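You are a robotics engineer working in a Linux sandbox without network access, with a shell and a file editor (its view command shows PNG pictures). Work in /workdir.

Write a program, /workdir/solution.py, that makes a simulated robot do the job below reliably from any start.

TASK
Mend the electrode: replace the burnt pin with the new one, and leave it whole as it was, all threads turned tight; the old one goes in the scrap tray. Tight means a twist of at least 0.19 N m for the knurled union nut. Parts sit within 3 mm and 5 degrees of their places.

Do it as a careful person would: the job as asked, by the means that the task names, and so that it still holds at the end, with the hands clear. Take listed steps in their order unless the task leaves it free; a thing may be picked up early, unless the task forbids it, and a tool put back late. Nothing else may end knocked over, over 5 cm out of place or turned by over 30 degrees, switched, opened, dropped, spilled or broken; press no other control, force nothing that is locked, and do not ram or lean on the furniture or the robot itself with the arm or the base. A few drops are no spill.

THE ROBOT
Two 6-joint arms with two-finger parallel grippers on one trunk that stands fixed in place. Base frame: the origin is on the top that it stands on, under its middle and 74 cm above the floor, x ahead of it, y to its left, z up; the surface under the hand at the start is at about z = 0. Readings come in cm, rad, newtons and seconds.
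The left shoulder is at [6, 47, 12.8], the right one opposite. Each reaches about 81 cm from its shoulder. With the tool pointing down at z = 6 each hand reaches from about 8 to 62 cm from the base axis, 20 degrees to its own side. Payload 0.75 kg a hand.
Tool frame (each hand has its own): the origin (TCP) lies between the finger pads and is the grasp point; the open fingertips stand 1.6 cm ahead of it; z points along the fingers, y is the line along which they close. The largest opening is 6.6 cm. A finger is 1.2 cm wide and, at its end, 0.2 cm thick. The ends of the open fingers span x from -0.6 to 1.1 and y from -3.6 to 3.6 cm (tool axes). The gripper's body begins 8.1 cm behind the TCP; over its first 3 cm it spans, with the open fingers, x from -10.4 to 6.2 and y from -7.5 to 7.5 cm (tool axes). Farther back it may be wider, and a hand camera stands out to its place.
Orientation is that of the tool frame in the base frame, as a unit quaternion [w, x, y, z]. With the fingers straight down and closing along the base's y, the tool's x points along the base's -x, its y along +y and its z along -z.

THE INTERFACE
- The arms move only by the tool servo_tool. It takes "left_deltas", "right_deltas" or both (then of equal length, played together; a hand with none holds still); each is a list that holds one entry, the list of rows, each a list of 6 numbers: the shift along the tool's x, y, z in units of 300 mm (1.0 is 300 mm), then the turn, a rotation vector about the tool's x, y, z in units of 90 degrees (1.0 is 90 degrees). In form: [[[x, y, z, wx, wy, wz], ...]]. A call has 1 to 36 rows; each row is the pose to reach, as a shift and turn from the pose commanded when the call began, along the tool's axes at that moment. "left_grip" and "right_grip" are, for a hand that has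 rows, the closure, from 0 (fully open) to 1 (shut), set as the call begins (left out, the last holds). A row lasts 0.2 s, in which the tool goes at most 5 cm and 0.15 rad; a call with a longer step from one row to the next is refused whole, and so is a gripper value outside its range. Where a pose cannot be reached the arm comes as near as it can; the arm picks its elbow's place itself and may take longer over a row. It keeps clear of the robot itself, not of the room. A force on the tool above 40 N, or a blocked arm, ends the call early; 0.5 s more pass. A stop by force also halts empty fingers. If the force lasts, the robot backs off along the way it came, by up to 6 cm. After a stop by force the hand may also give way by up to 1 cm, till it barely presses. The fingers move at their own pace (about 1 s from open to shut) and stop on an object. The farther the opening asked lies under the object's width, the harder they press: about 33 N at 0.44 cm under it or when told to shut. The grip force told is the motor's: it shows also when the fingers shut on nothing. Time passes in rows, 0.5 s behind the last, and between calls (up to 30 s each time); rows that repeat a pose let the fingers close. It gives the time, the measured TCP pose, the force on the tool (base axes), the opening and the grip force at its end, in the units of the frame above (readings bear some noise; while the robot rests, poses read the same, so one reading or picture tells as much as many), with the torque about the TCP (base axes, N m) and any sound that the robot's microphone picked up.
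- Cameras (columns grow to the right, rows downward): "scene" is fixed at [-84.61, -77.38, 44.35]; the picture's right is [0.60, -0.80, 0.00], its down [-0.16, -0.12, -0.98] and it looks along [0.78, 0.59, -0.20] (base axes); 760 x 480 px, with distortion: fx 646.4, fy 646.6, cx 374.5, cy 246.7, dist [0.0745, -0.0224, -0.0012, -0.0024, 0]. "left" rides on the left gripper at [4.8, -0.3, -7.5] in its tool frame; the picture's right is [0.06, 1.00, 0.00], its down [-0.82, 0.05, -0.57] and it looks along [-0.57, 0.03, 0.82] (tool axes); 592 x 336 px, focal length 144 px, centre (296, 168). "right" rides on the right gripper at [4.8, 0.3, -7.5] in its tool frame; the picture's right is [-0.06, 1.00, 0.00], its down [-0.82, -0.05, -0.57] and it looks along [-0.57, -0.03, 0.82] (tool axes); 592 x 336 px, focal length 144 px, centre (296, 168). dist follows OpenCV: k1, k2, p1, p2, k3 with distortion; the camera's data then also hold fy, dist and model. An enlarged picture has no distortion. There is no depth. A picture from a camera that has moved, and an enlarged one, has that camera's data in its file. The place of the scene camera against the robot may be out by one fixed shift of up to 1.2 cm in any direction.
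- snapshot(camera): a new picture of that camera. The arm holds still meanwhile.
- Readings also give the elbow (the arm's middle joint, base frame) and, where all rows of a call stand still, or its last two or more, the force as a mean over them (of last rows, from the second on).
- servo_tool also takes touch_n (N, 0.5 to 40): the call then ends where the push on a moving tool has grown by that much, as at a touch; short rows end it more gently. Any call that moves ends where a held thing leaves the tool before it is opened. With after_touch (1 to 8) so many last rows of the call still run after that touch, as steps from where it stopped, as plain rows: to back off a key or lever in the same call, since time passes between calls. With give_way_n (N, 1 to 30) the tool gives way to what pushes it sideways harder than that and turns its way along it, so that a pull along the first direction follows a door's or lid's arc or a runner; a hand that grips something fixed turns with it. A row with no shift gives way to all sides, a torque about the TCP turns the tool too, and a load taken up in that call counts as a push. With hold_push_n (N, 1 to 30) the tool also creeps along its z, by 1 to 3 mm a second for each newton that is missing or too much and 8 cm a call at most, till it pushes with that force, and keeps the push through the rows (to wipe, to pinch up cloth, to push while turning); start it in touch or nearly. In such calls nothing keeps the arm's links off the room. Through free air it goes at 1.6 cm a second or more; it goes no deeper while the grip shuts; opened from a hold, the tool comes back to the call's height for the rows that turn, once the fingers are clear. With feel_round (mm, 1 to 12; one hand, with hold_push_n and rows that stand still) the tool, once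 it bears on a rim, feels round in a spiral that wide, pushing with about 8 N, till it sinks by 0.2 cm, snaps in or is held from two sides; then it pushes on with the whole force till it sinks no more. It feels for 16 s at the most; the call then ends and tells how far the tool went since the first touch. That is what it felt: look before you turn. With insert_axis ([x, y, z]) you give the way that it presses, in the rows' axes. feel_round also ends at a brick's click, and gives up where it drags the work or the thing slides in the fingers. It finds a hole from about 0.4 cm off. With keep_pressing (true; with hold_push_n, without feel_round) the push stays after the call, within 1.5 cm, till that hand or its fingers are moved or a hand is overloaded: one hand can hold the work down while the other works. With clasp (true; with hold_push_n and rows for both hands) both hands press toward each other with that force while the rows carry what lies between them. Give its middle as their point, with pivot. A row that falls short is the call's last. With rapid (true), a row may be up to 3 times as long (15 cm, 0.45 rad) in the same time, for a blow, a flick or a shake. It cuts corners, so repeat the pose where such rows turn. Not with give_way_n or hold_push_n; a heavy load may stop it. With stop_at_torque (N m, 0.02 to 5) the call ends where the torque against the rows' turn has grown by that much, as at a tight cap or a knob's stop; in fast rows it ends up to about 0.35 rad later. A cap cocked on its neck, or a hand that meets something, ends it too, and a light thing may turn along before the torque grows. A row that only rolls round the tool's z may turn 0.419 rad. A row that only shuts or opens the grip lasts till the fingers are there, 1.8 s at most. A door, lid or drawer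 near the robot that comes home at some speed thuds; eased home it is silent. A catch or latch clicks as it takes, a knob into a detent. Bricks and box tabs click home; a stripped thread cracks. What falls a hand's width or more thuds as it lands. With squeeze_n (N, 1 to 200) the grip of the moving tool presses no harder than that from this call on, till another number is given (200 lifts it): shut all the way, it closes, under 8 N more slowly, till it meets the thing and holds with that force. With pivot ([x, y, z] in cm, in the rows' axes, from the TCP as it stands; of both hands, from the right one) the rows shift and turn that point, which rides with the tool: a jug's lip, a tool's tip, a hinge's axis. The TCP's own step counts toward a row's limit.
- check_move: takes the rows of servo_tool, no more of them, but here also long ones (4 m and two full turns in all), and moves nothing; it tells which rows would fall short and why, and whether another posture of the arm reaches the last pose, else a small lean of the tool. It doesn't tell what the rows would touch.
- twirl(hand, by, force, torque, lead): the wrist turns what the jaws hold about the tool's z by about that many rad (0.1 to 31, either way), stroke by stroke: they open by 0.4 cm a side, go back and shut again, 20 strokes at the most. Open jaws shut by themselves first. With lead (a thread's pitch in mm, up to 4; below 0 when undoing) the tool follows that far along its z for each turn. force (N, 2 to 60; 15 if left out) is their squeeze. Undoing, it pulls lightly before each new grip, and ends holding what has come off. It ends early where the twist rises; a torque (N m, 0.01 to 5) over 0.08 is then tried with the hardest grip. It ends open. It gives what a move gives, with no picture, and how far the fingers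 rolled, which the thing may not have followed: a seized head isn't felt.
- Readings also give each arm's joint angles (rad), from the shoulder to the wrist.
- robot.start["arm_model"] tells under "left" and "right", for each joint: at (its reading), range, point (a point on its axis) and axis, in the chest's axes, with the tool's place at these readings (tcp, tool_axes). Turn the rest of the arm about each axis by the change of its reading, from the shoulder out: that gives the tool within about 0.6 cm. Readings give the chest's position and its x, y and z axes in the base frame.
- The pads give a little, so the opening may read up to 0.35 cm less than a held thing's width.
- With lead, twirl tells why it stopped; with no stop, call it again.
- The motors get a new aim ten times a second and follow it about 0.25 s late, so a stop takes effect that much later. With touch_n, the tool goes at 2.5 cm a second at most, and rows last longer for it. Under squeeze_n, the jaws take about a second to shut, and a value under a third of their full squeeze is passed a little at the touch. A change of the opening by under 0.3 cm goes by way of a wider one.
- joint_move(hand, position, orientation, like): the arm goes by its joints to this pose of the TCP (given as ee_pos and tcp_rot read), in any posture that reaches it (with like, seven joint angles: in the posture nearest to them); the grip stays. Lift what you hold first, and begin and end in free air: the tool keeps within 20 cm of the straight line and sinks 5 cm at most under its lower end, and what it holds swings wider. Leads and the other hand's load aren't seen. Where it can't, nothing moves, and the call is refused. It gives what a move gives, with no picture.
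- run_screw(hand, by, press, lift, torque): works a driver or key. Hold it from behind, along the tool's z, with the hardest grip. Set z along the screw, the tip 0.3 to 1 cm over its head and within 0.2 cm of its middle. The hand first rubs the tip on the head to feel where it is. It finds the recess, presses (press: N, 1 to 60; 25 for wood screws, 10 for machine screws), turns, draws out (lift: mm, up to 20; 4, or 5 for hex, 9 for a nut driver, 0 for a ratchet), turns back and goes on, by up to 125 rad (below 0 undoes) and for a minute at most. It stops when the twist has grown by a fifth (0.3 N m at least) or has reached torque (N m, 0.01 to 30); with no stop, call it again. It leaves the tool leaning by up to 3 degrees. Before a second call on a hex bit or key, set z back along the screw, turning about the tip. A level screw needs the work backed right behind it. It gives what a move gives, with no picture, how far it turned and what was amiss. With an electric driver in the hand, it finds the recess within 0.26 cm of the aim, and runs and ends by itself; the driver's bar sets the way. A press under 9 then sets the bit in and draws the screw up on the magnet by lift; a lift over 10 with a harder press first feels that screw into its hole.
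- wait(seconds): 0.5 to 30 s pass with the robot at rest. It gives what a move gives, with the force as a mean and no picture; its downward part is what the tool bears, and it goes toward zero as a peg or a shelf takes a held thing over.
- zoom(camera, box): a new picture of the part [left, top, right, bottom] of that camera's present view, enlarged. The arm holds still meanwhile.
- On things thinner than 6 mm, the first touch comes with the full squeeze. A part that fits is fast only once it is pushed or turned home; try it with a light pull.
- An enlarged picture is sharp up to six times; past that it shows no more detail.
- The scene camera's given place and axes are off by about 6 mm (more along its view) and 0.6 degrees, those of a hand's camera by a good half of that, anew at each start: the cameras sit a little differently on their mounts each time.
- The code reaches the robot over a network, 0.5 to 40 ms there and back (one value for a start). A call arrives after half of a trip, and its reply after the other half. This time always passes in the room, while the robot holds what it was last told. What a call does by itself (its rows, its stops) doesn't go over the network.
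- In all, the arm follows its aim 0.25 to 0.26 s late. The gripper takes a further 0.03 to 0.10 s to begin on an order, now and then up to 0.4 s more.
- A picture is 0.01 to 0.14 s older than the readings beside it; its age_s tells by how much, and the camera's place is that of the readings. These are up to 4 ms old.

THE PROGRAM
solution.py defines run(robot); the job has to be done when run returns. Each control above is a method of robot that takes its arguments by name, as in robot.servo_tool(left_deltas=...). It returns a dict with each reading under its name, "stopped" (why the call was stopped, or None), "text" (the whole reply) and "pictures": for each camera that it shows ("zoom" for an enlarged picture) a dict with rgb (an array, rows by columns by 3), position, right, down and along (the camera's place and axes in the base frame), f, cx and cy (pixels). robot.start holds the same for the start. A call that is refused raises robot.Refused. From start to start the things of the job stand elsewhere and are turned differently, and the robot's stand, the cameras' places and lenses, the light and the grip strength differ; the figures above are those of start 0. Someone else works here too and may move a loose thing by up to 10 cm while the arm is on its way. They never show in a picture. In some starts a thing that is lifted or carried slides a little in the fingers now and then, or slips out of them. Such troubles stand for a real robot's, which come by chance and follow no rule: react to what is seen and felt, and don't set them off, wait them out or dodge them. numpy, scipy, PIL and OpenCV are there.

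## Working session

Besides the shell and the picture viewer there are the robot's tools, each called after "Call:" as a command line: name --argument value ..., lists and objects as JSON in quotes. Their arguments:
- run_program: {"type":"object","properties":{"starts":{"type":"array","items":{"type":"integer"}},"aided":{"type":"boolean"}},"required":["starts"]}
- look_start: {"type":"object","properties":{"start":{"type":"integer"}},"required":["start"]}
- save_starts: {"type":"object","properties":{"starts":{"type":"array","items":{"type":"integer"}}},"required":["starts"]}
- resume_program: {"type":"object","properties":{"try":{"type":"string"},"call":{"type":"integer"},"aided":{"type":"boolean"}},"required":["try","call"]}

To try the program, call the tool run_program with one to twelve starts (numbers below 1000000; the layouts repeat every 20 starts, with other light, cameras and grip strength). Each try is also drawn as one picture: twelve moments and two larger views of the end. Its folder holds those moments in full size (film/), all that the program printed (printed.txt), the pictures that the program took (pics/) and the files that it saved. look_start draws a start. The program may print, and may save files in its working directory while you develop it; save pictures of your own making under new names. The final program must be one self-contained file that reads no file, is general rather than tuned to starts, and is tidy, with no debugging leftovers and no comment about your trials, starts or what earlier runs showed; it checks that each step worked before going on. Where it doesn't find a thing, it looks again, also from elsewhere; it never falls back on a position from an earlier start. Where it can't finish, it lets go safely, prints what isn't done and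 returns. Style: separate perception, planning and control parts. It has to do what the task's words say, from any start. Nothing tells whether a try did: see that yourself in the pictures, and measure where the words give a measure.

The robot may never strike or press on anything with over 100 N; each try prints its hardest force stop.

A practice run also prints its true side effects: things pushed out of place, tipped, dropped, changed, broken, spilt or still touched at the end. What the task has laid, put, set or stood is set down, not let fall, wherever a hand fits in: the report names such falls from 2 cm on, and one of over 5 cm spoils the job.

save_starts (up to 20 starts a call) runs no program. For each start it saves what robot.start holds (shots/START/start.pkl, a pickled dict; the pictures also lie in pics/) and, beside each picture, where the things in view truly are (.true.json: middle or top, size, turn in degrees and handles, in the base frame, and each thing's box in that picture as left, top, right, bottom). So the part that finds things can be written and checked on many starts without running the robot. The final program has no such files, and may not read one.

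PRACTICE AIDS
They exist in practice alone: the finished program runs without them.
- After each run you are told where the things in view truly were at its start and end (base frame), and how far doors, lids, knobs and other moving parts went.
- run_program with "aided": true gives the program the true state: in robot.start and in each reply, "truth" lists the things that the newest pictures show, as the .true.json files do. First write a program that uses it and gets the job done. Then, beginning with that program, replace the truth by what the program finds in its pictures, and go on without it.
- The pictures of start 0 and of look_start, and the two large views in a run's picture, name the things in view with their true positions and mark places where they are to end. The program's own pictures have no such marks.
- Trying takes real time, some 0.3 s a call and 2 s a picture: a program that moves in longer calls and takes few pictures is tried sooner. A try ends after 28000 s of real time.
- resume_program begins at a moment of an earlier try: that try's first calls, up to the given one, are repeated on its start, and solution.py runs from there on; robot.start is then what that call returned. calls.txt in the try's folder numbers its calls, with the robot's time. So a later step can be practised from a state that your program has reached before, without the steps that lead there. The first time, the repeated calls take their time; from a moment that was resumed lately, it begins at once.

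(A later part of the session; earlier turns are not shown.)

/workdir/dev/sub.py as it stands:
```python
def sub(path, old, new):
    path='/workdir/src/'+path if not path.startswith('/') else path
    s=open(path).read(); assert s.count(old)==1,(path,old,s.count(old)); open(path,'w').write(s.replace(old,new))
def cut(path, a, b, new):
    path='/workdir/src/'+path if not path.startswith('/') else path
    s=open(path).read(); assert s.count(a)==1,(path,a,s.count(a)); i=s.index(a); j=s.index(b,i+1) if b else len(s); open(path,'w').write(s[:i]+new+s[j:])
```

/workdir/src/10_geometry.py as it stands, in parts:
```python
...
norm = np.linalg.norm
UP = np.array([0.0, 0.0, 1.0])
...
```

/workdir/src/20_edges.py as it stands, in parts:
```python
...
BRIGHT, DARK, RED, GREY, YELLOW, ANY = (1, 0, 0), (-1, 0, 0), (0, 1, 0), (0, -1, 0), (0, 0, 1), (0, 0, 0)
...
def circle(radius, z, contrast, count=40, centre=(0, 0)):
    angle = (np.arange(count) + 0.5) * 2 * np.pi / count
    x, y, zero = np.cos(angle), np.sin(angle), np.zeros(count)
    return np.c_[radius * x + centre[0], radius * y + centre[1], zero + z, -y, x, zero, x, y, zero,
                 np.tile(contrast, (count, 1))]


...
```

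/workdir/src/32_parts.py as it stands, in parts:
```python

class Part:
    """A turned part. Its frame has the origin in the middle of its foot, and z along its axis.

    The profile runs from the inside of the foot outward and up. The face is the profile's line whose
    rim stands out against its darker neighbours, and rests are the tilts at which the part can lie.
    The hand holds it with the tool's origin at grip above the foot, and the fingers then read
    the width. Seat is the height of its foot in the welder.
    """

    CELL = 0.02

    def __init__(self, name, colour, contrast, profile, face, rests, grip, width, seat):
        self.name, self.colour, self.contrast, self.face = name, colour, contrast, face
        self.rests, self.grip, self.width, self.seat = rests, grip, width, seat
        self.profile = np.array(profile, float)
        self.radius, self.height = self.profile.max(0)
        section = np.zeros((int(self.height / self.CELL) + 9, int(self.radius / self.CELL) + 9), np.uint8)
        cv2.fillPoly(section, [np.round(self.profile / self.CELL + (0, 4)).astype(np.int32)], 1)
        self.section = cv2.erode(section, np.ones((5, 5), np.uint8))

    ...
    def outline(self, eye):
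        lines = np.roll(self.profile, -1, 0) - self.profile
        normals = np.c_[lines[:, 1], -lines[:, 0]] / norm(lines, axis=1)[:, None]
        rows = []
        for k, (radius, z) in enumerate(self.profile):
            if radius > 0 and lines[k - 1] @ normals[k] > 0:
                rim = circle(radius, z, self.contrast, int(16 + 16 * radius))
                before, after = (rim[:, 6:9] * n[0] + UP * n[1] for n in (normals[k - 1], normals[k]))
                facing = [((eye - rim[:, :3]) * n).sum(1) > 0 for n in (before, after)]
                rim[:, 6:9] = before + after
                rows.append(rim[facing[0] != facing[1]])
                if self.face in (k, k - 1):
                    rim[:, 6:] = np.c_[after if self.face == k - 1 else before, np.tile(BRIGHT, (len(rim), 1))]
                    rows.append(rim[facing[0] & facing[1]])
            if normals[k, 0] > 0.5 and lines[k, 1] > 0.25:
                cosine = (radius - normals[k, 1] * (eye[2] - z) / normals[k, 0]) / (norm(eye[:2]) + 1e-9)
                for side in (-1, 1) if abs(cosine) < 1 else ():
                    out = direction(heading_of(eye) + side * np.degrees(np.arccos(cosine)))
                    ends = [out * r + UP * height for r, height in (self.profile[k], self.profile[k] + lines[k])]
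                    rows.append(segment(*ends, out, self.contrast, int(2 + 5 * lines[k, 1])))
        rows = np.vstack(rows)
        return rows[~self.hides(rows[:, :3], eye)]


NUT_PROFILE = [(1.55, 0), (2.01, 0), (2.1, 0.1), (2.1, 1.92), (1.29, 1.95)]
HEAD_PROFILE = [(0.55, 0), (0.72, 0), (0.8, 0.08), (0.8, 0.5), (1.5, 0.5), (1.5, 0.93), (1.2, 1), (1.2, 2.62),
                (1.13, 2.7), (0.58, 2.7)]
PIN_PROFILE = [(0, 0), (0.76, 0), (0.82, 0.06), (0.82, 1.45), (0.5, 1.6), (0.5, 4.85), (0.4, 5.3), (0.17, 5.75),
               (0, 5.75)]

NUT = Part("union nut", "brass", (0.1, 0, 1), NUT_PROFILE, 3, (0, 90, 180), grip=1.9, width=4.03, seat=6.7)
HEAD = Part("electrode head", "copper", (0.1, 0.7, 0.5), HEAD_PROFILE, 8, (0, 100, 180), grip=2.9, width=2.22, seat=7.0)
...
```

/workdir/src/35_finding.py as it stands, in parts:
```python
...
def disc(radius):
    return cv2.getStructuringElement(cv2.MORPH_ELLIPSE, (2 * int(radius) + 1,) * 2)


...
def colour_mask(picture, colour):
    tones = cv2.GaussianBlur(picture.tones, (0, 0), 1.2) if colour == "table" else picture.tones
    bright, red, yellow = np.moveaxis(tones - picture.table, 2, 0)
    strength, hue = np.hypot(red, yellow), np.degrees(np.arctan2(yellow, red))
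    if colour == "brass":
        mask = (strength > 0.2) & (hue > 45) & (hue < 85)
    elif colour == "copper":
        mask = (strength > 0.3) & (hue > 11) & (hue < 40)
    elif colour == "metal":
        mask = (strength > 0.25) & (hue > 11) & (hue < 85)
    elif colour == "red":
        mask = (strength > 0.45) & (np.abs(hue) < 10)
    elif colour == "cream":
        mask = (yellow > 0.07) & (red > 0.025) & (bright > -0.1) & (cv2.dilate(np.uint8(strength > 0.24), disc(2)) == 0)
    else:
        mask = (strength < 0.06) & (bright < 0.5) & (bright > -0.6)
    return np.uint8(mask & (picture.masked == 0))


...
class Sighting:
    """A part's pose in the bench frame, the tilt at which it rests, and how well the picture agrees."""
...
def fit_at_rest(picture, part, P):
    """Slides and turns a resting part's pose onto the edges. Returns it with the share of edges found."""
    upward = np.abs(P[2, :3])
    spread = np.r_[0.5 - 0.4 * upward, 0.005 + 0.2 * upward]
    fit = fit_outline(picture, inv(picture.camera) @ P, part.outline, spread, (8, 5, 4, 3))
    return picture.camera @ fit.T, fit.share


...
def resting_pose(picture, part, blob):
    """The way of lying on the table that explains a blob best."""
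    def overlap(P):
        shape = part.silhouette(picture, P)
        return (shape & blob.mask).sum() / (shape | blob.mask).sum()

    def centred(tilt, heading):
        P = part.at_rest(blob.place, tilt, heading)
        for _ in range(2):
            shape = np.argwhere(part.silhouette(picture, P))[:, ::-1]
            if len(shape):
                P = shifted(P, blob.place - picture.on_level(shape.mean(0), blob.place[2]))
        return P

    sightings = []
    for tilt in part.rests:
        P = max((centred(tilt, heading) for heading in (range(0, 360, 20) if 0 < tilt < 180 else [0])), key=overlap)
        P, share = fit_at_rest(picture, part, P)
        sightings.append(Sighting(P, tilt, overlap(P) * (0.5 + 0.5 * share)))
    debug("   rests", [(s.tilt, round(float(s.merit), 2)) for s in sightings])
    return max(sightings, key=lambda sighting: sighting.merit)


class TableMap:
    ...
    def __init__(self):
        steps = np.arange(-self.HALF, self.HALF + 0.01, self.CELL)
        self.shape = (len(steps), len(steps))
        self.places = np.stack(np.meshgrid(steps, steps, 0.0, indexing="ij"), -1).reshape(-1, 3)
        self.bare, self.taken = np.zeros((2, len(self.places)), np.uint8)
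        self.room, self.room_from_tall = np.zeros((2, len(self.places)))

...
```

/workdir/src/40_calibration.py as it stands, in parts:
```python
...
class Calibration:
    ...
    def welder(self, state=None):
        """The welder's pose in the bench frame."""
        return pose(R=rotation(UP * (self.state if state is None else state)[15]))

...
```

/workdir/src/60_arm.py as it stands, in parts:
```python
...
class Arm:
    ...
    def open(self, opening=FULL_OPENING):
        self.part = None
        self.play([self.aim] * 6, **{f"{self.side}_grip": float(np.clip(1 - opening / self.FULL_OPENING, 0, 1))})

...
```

View /tmp/m2.png

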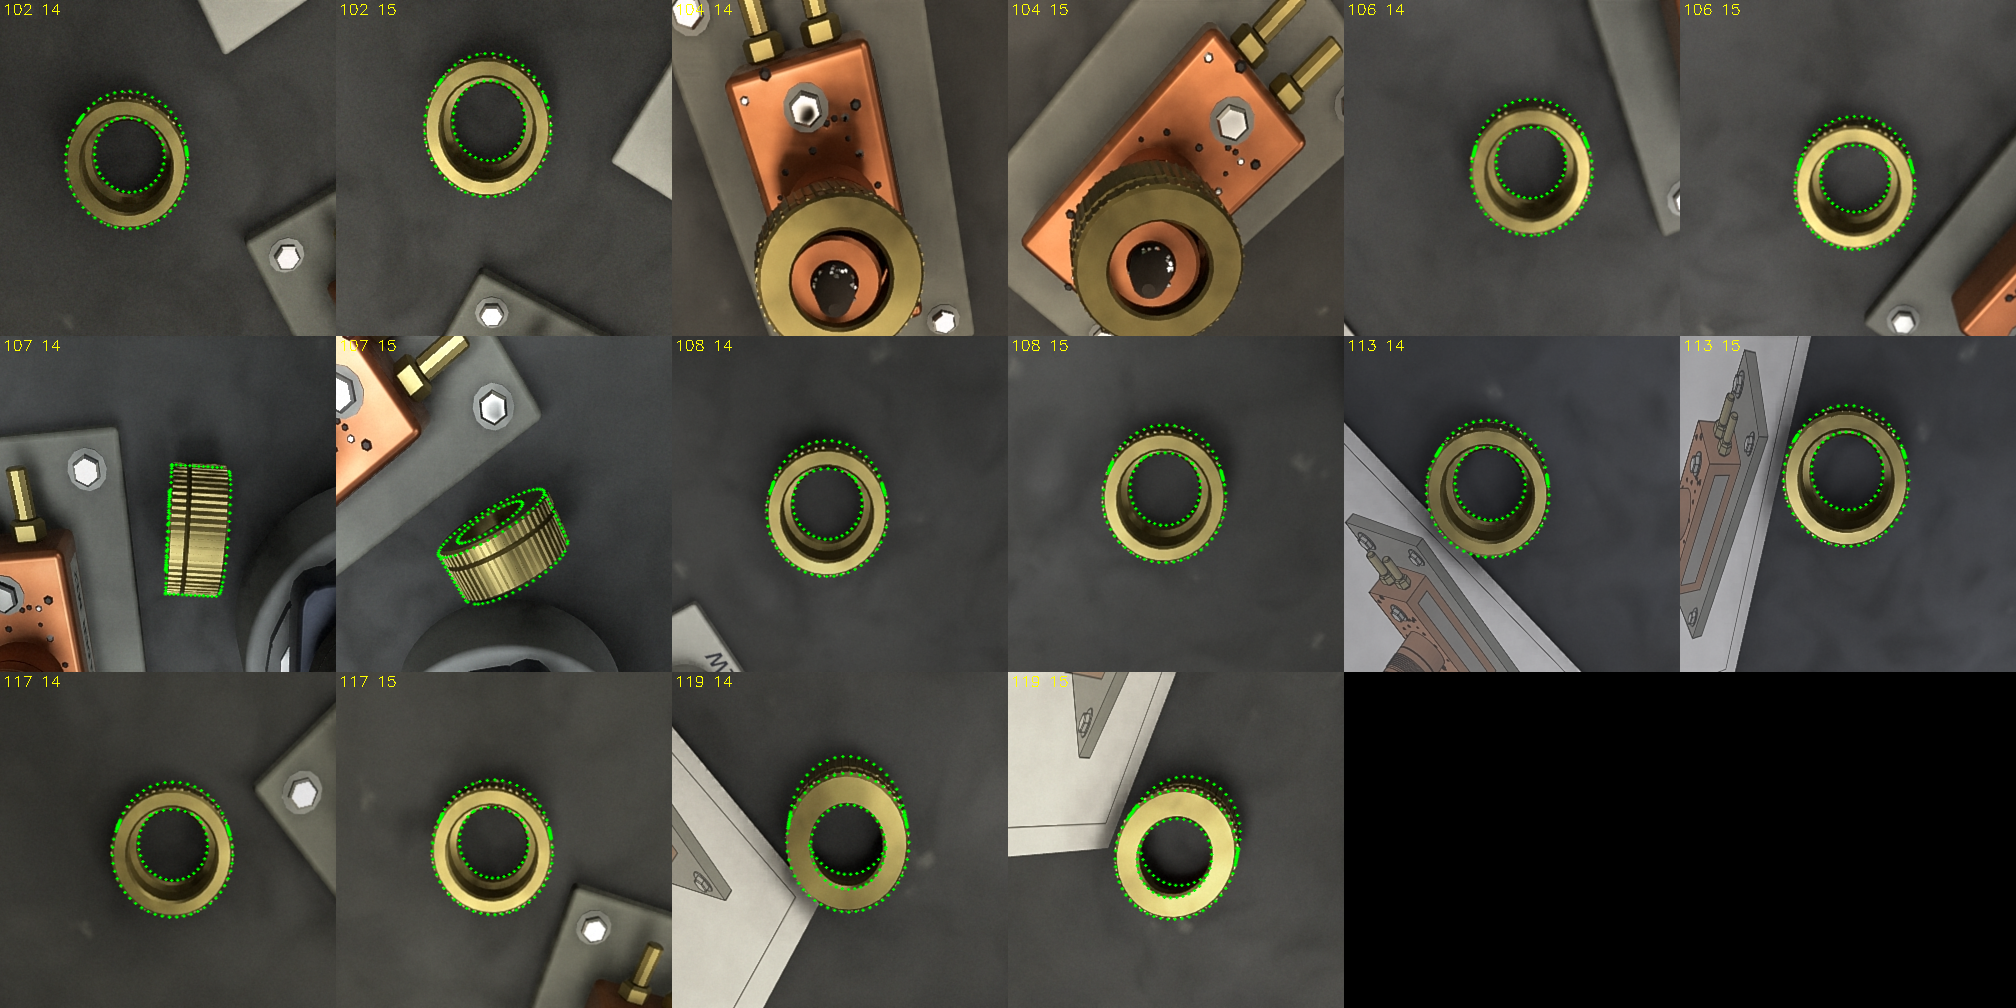

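```bash
cd /workdir && python3 - <<'EOF'
exec(open('/workdir/dev/sub.py').read())
sub('32_parts.py' if False else '30_models.py', "class Part:", "class Part:") if False else None
EOF
grep -n "class Part" src/*.py; python3 dev/u1.py 'new pin'; cp /tmp/m1.png /tmp/m2.png; python3 dev/u1.py 'burnt pin' | tail -3
```

```text
src/32_parts.py:3:class Part:
023_start101 25 true 95 -115.0 | got 95 144 d [ 1.56  0.11 -0.08] [[(0, 0.1), (95, 0.96)]]
023_start101 26 true 95 -115.0 | got 95 144 d [ 1.5   0.15 -0.14] [[(0, 0.2), (95, 0.9)]]
023_start102 27 true 95 77.0 | got 95 163 d [ 1.13 -0.27 -0.04] [[(0, 0.12), (95, 0.88)]]
023_start102 28 true 95 77.0 | got 95 163 d [ 1.1  -0.29 -0.1 ] [[(0, 0.17), (95, 0.89)]]
023_start103 26 true 95 -10.0 | got 95 73 d [ 0.76 -0.12 -0.17] [[(0, 0.22), (95, 0.95)]]
023_start103 27 true 95 -10.0 | got 95 73 d [ 0.75 -0.08 -0.17] [[(0, 0.14), (95, 0.94)]]
023_start106 27 true 79 -7.0 | got 95 -105 d [-0.56  0.48 -1.09] [[(0, 0.26), (95, 0.71)]]
023_start106 28 true 79 -7.0 | got 95 -115 d [-0.92  0.4  -0.92] [[(0, 0.11), (95, 0.45)]]
023_start107 27 true 95 23.0 | got 95 149 d [-0.96  0.76 -0.24] [[(0, 0.15), (95, 0.87)]]
023_start110 25 true 95 -59.0 | got 95 -126 d [ 0.08 -0.19 -0.07] [[(0, 0.26), (95, 0.93)]]
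023_start110 26 true 95 -59.0 | got 95 -126 d [ 0.05 -0.19 -0.08] [[(0, 0.13), (95, 0.9)]]
023_start112 27 true 95 178.0 | got 95 -92 d [-0.69  1.14 -0.34] [[(0, 0.26), (95, 0.92)]]
023_start112 28 true 95 178.0 | got 95 -92 d [-0.66  1.16 -0.34] [[(0, 0.2), (95, 0.91)]]
023_start113 27 true 95 31.0 | got 95 111 d [ 0.43 -0.61 -0.21] [[(0, 0.12), (95, 0.95)]]
023_start113 28 true 95 31.0 | got 95 111 d [ 0.4  -0.64 -0.24] [[(0, 0.22), (95, 0.91)]]
023_start117 28 true 95 -168.0 | got 95 -84 d [ 0.16  0.39 -0.11] [[(0, 0.15), (95, 0.95)]]
023_start117 29 true 95 -168.0 | got 95 -84 d [ 0.17  0.41 -0.15] [[(0, 0.27), (95, 0.91)]]
023_start119 28 true 95 -151.0 | got 95 116 d [-0.22  0.16  0.06] [[(0, 0.13), (95, 0.9)]]
023_start119 29 true 95 -151.0 | got 95 116 d [-0.24  0.14  0.1 ] [[(0, 0.24), (95, 0.83)]]
023_start117 21 true 95 NONE [ 20.4 -19.1   0.8]
023_start119 20 true 95 NONE [ 0.8 -9.5  0.6]
023_start119 21 true 95 NONE [ 0.8 -9.5  0.6]
```

View /tmp/m1.png

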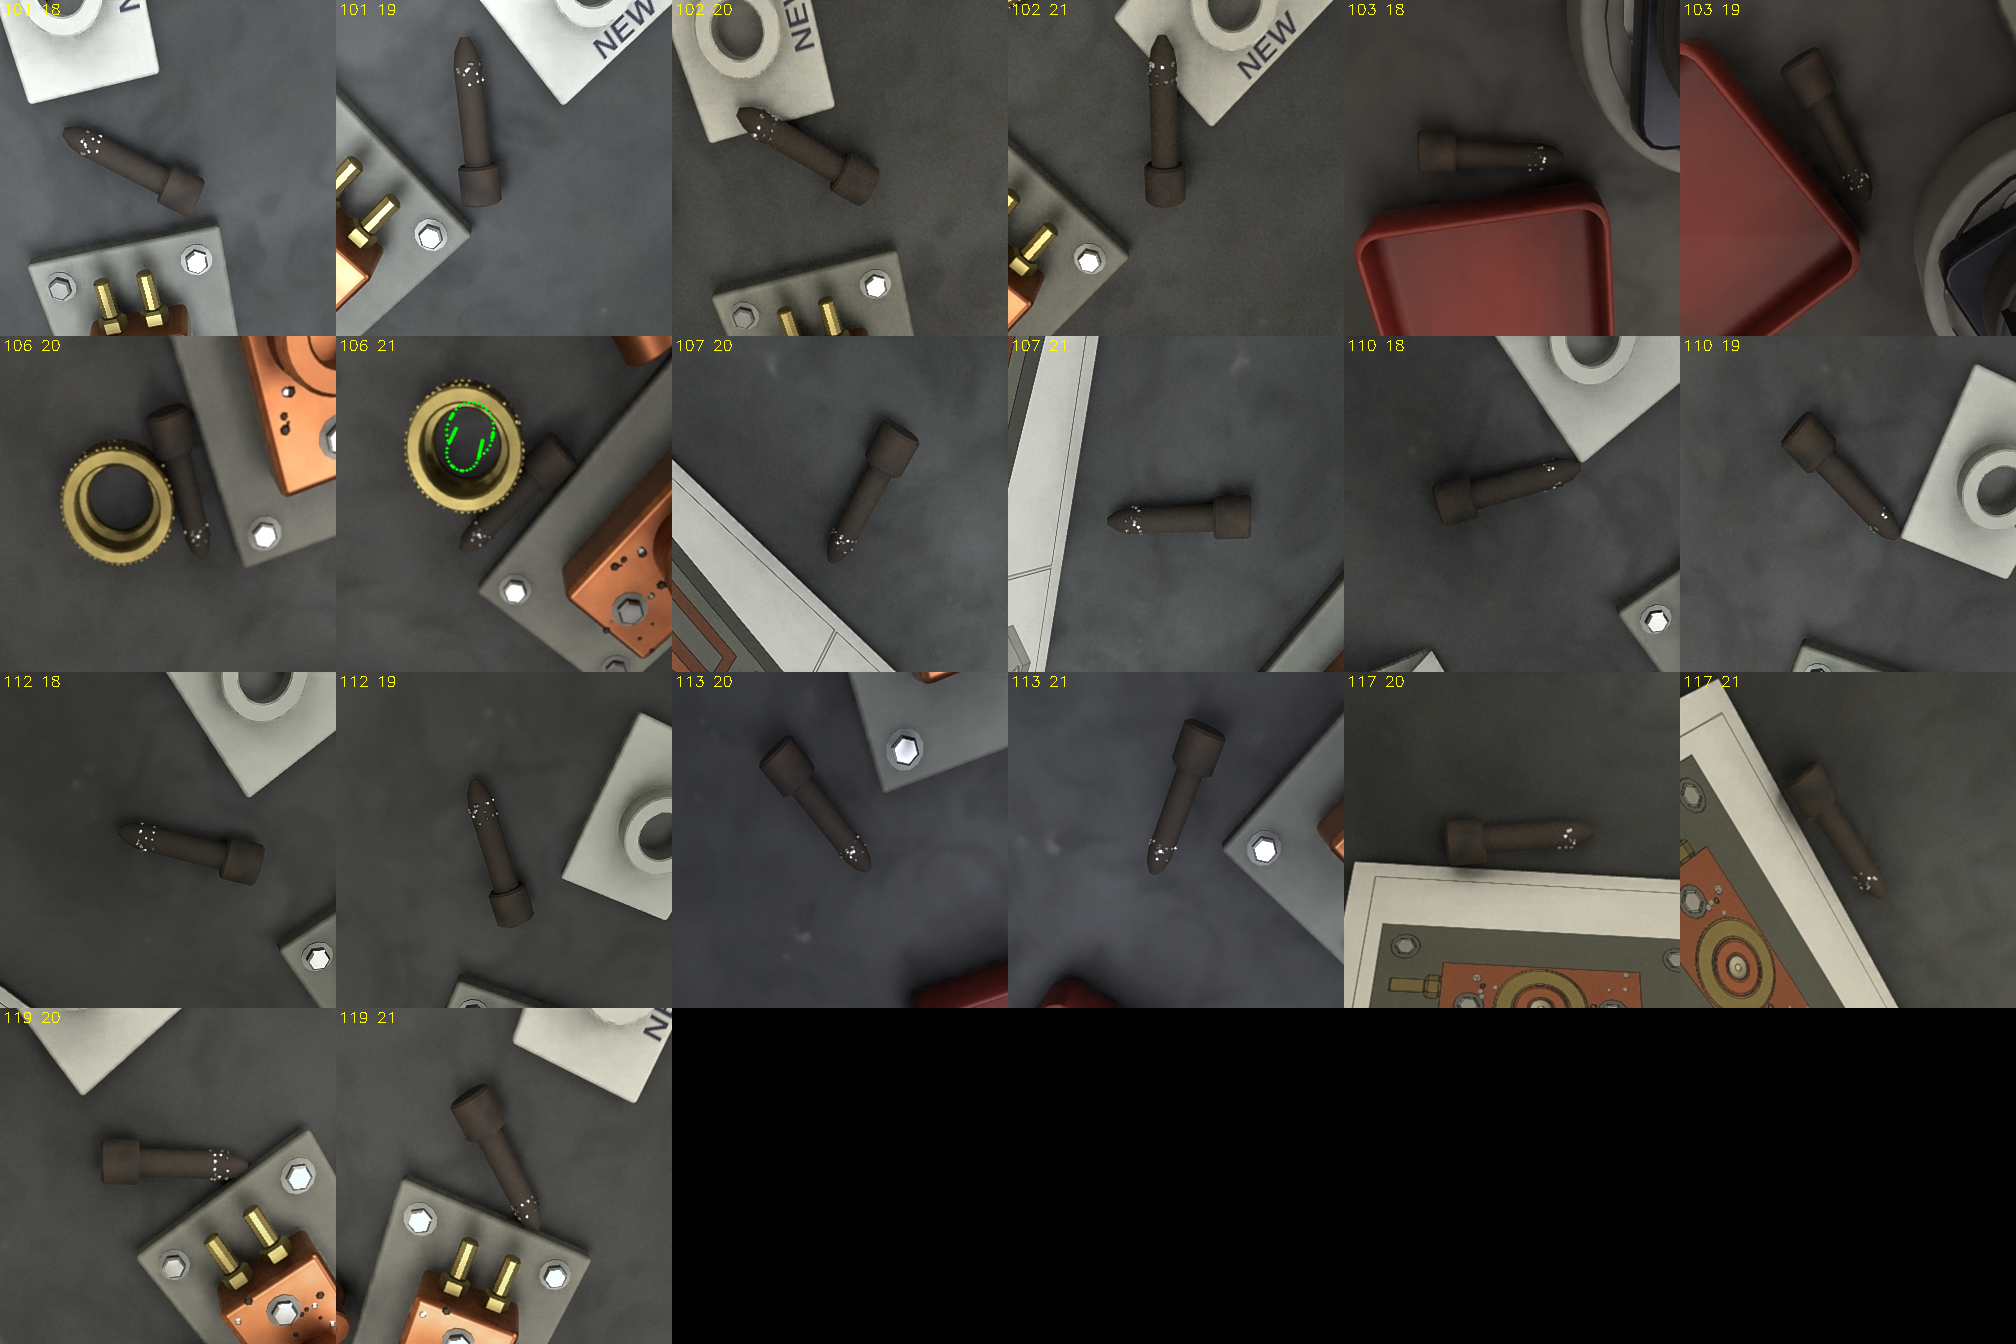

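```bash
cd /workdir && python3 - <<'EOF'
exec(open('/workdir/dev/sub.py').read())
cut('32_parts.py', '    The profile runs from the inside', '    CELL = 0.02', '''    The profile runs from the inside of the foot outward and up. The faces are the profile's lines whose
    rims stand out against their darker neighbours, and a groove is a dark ring between two heights.
    Rests tells the tilts at which the part can lie, each with the point of the axis to take it by.
    Upright, it is held with the tool's origin at grip above the foot, and the fingers then read the
    width. Seat is the height of its foot in the welder.
    """

''')
sub('32_parts.py', '''    def __init__(self, name, colour, contrast, profile, face, rests, grip, width, seat):
        self.name, self.colour, self.contrast, self.face = name, colour, contrast, face
''', '''    def __init__(self, name, colour, contrast, profile, faces, rests, grip, width, seat, groove=()):
        self.name, self.colour, self.contrast, self.faces, self.groove = name, colour, contrast, faces, groove
''')
sub('32_parts.py', '''                if self.face in (k, k - 1):
                    rim[:, 6:] = np.c_[after if self.face == k - 1 else before, np.tile(BRIGHT, (len(rim), 1))]
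''', '''                if k in self.faces or k - 1 in self.faces:
                    rim[:, 6:] = np.c_[before if k in self.faces else after, np.tile(BRIGHT, (len(rim), 1))]
''')
sub('32_parts.py', '''        rows = np.vstack(rows)
        return rows[~self.hides''', '''        for z, side in zip(self.groove, (-1, 1)):
            rim = circle(self.radius, z, DARK, 60)
            way = eye - rim[:, :3]
            rim, square_on = np.c_[rim[:, :6], np.tile(np.r_[side * UP, DARK], (60, 1))], (rim[:, 6:9] * way).sum(1)
            rows.append(rim[square_on > 0.6 * norm(way, axis=1)])
        rows = np.vstack(rows)
        return rows[~self.hides''')
cut('32_parts.py', 'NUT_PROFILE = ', 'HEAD_PROFILE', '''NUT_PROFILE = [(1.55, 0), (2.01, 0), (2.1, 0.1), (2.1, 1.92), (1.29, 1.95), (1.29, 1.3), (1.55, 1.3)]
''')
cut('32_parts.py', 'NUT = Part(', None, '''NUT = Part("union nut", "brass", (0.1, 0, 1), NUT_PROFILE, (0, 3), {0: 1.0, 90: 1.0, 180: 0.9},
           grip=1.9, width=4.03, seat=6.7, groove=(1.29, 1.43))
HEAD = Part("electrode head", "copper", (0.1, 0.7, 0.5), HEAD_PROFILE, (8,), {0: 2.0, 36: 2.0, 100: 2.1, 180: 0.75},
            grip=2.9, width=2.22, seat=7.0)
NEW_PIN = Part("new pin", "cream", (0.7, 0, 1.5), PIN_PROFILE, (7,), {0: 3.4, 95: 2.8}, grip=4.4, width=0.87, seat=5.5)
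BURNT_PIN = Part("burnt pin", "brown", ANY, PIN_PROFILE, (), {0: 3.4, 95: 2.8}, grip=4.6, width=0.87, seat=5.5)
''')
sub('35_finding.py', '''    else:
        mask = (strength < 0.06)''', '''    elif colour == "brown":
        mask = (red > 0.075) & (hue > 0) & (hue < 42) & (bright < 0.1) & (cv2.dilate(np.uint8(strength > 0.42), disc(3)) == 0)
    else:
        mask = (strength < 0.06)''')
sub('35_finding.py', '''        P = max((centred(tilt, heading) for heading in (range(0, 360, 20) if 0 < tilt < 180 else [0])), key=overlap)
        P, share = fit_at_rest(picture, part, P)
        sightings.append(Sighting(P, tilt, overlap(P) * (0.5 + 0.5 * share)))
''', '''        for headings in (range(0, 180, 15), range(180, 360, 15)) if 0 < tilt < 180 else ([0],):
            P, share = fit_at_rest(picture, part, max((centred(tilt, heading) for heading in headings), key=overlap))
            sightings.append(Sighting(P, tilt, overlap(P) * (0.5 + 0.5 * share)))
''')
EOF
python3 dev/u1.py 'union nut'; cp /tmp/m1.png /tmp/m2.png;  python3 dev/u1.py 'electrode head' | grep -E 'true (36|180)|NONE'; python3 dev/u1.py 'burnt pin'
```

```text
023_start102 14 true 180 157.0 | got 180 -24 d [ 1.12 -0.89 -0.11] [[(0, 0.82), (90, 0.47), (90, 0.45), (180, 0.95)]]
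023_start102 15 true 180 157.0 | got 180 157 d [ 1.15 -0.93 -0.1 ] [[(0, 0.86), (90, 0.44), (90, 0.43), (180, 0.95)]]
023_start104 14 true 10 NONE [-0.4 -0.5  9.3]
023_start104 15 true 10 NONE [-0.4 -0.5  9.3]
023_start106 14 true 180 13.0 | got 180 70 d [-0.55  0.24 -0.34] [[(0, 0.77), (90, 0.45), (90, 0.45), (180, 0.94)]]
023_start106 15 true 180 13.0 | got 180 123 d [-0.52  0.2  -0.33] [[(0, 0.78), (90, 0.47), (90, 0.45), (180, 0.97)]]
023_start107 14 true 90 -98.0 | got 90 -7 d [-0.85  0.82 -0.21] [[(0, 0.36), (90, 0.87), (90, 0.77), (180, 0.37)]]
023_start107 15 true 90 -98.0 | got 90 -7 d [-0.88  0.88 -0.31] [[(0, 0.4), (90, 0.78), (90, 0.71), (180, 0.45)]]
023_start108 14 true 180 149.0 | got 180 59 d [ 0.57 -0.07 -0.03] [[(0, 0.77), (90, 0.46), (90, 0.46), (180, 0.95)]]
023_start108 15 true 180 149.0 | got 180 140 d [ 0.53 -0.1  -0.04] [[(0, 0.76), (90, 0.46), (90, 0.46), (180, 0.94)]]
023_start113 14 true 180 132.0 | got 180 -1 d [ 0.36 -0.86 -0.13] [[(0, 0.79), (90, 0.45), (90, 0.45), (180, 0.93)]]
023_start113 15 true 180 132.0 | got 180 116 d [ 0.32 -0.85 -0.14] [[(0, 0.81), (90, 0.44), (90, 0.43), (180, 0.95)]]
023_start117 14 true 180 18.0 | got 180 51 d [ 0.24  0.37 -0.11] [[(0, 0.78), (90, 0.47), (90, 0.46), (180, 0.92)]]
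023_start117 15 true 180 18.0 | got 180 151 d [ 0.22  0.37 -0.1 ] [[(0, 0.72), (90, 0.46), (90, 0.47), (180, 0.94)]]
023_start119 14 true 0 -12.0 | got 0 -107 d [-0.25  0.15  0.03] [[(0, 0.9), (90, 0.49), (90, 0.48), (180, 0.79)]]
023_start119 15 true 0 -12.0 | got 0 93 d [-0.27  0.2   0.01] [[(0, 0.87), (90, 0.47), (90, 0.49), (180, 0.79)]]
023_start102 17 true 180 -17.0 | got 180 -136 d [ 1.3  -1.42 -0.14] [[(0, 0.6), (36, 0.55), (36, 0.58), (100, 0.58), (100, 0.55), (180, 0.91)]]
023_start102 18 true 180 -17.0 | got 180 -119 d [ 1.36 -1.46 -0.15] [[(0, 0.57), (36, 0.57), (36, 0.56), (100, 0.55), (100, 0.56), (180, 0.9)]]
023_start110 15 true 36 -160.0 | got 36 80 d [ 0.17 -0.19 -0.13] [[(0, 0.56), (36, 0.83), (36, 0.64), (100, 0.66), (100, 0.52), (180, 0.56)]]
023_start110 16 true 36 -160.0 | got 36 79 d [ 0.13 -0.2  -0.22] [[(0, 0.56), (36, 0.78), (36, 0.65), (100, 0.66), (100, 0.5), (180, 0.54)]]
023_start119 17 true 36 -76.0 | got 36 162 d [-0.14  0.16 -0.  ] [[(0, 0.54), (36, 0.91), (36, 0.92), (100, 0.55), (100, 0.51), (180, 0.55)]]
023_start119 18 true 36 -76.0 | got 36 162 d [-0.18  0.13  0.15] [[(0, 0.49), (36, 0.87), (36, 0.85), (100, 0.6), (100, 0.5), (180, 0.57)]]
023_start101 18 true 95 84.0 | got 95 -39 d [ 1.5   0.17 -0.26] [[(0, 0.12), (95, 0.45), (95, 0.9)]]
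023_start101 19 true 95 84.0 | got 95 -39 d [ 1.45  0.16 -0.27] [[(0, 0.22), (95, 0.43), (95, 0.89)]]
023_start102 20 true 86 -132.0 | got 95 -43 d [ 1.13 -0.38 -0.39] [[(0, 0.16), (95, 0.49), (95, 0.88)]]
023_start102 21 true 86 -132.0 | got 95 -44 d [ 1.04 -0.42 -0.45] [[(0, 0.27), (95, 0.48), (95, 0.88)]]
023_start103 18 true 95 60.0 | got 95 171 d [ 0.83  0.02 -0.31] [[(0, 0.14), (95, 0.85), (95, 0.65)]]
023_start103 19 true 95 60.0 | got 95 168 d [ 0.82  0.11 -0.25] [[(0, 0.21), (95, 0.72), (95, 0.71)]]
023_start106 20 true 95 3.0 | got 95 85 d [-0.54  0.3  -0.5 ] [[(0, 0.3), (95, 0.8), (95, 0.46)]]
023_start106 21 true 95 3.0 | got 95 85 d [-0.58  0.25 -0.52] [[(0, 0.18), (95, 0.75), (95, 0.44)]]
023_start107 20 true 95 -47.0 | got 95 37 d [-0.66  0.94 -0.42] [[(0, 0.2), (95, 0.86), (95, 0.4)]]
023_start107 21 true 95 -47.0 | got 95 37 d [-0.7   0.94 -0.4 ] [[(0, 0.13), (95, 0.87), (95, 0.41)]]
023_start110 18 true 95 -115.0 | got 95 154 d [ 0.06 -0.14 -0.14] [[(0, 0.16), (95, 0.89), (95, 0.45)]]
023_start110 19 true 95 -115.0 | got 95 155 d [ 0.   -0.14 -0.11] [[(0, 0.16), (95, 0.87), (95, 0.41)]]
023_start112 18 true 95 -150.0 | got 95 -49 d [-0.17  1.25 -0.33] [[(0, 0.13), (95, 0.41), (95, 0.88)]]
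023_start112 19 true 95 -150.0 | got 95 -49 d [-0.2   1.24 -0.31] [[(0, 0.28), (95, 0.42), (95, 0.89)]]
023_start113 20 true 95 29.0 | got 95 108 d [ 0.4  -0.56 -0.3 ] [[(0, 0.17), (95, 0.91), (95, 0.44)]]
023_start113 21 true 95 29.0 | got 95 108 d [ 0.4  -0.59 -0.33] [[(0, 0.22), (95, 0.91), (95, 0.4)]]
023_start117 20 true 95 -139.0 | got 95 117 d [ 0.35  0.43 -0.25] [[(0, 0.13), (95, 0.89), (95, 0.47)]]
023_start117 21 true 95 -139.0 | got 95 117 d [ 0.32  0.47 -0.23] [[(0, 0.18), (95, 0.87), (95, 0.47)]]
023_start119 20 true 95 52.0 | got 95 138 d [-0.11  0.2  -0.07] [[(0, 0.13), (95, 0.86), (95, 0.44)]]
023_start119 21 true 95 52.0 | got 95 139 d [-0.14  0.22 -0.08] [[(0, 0.18), (95, 0.87), (95, 0.49)]]
```

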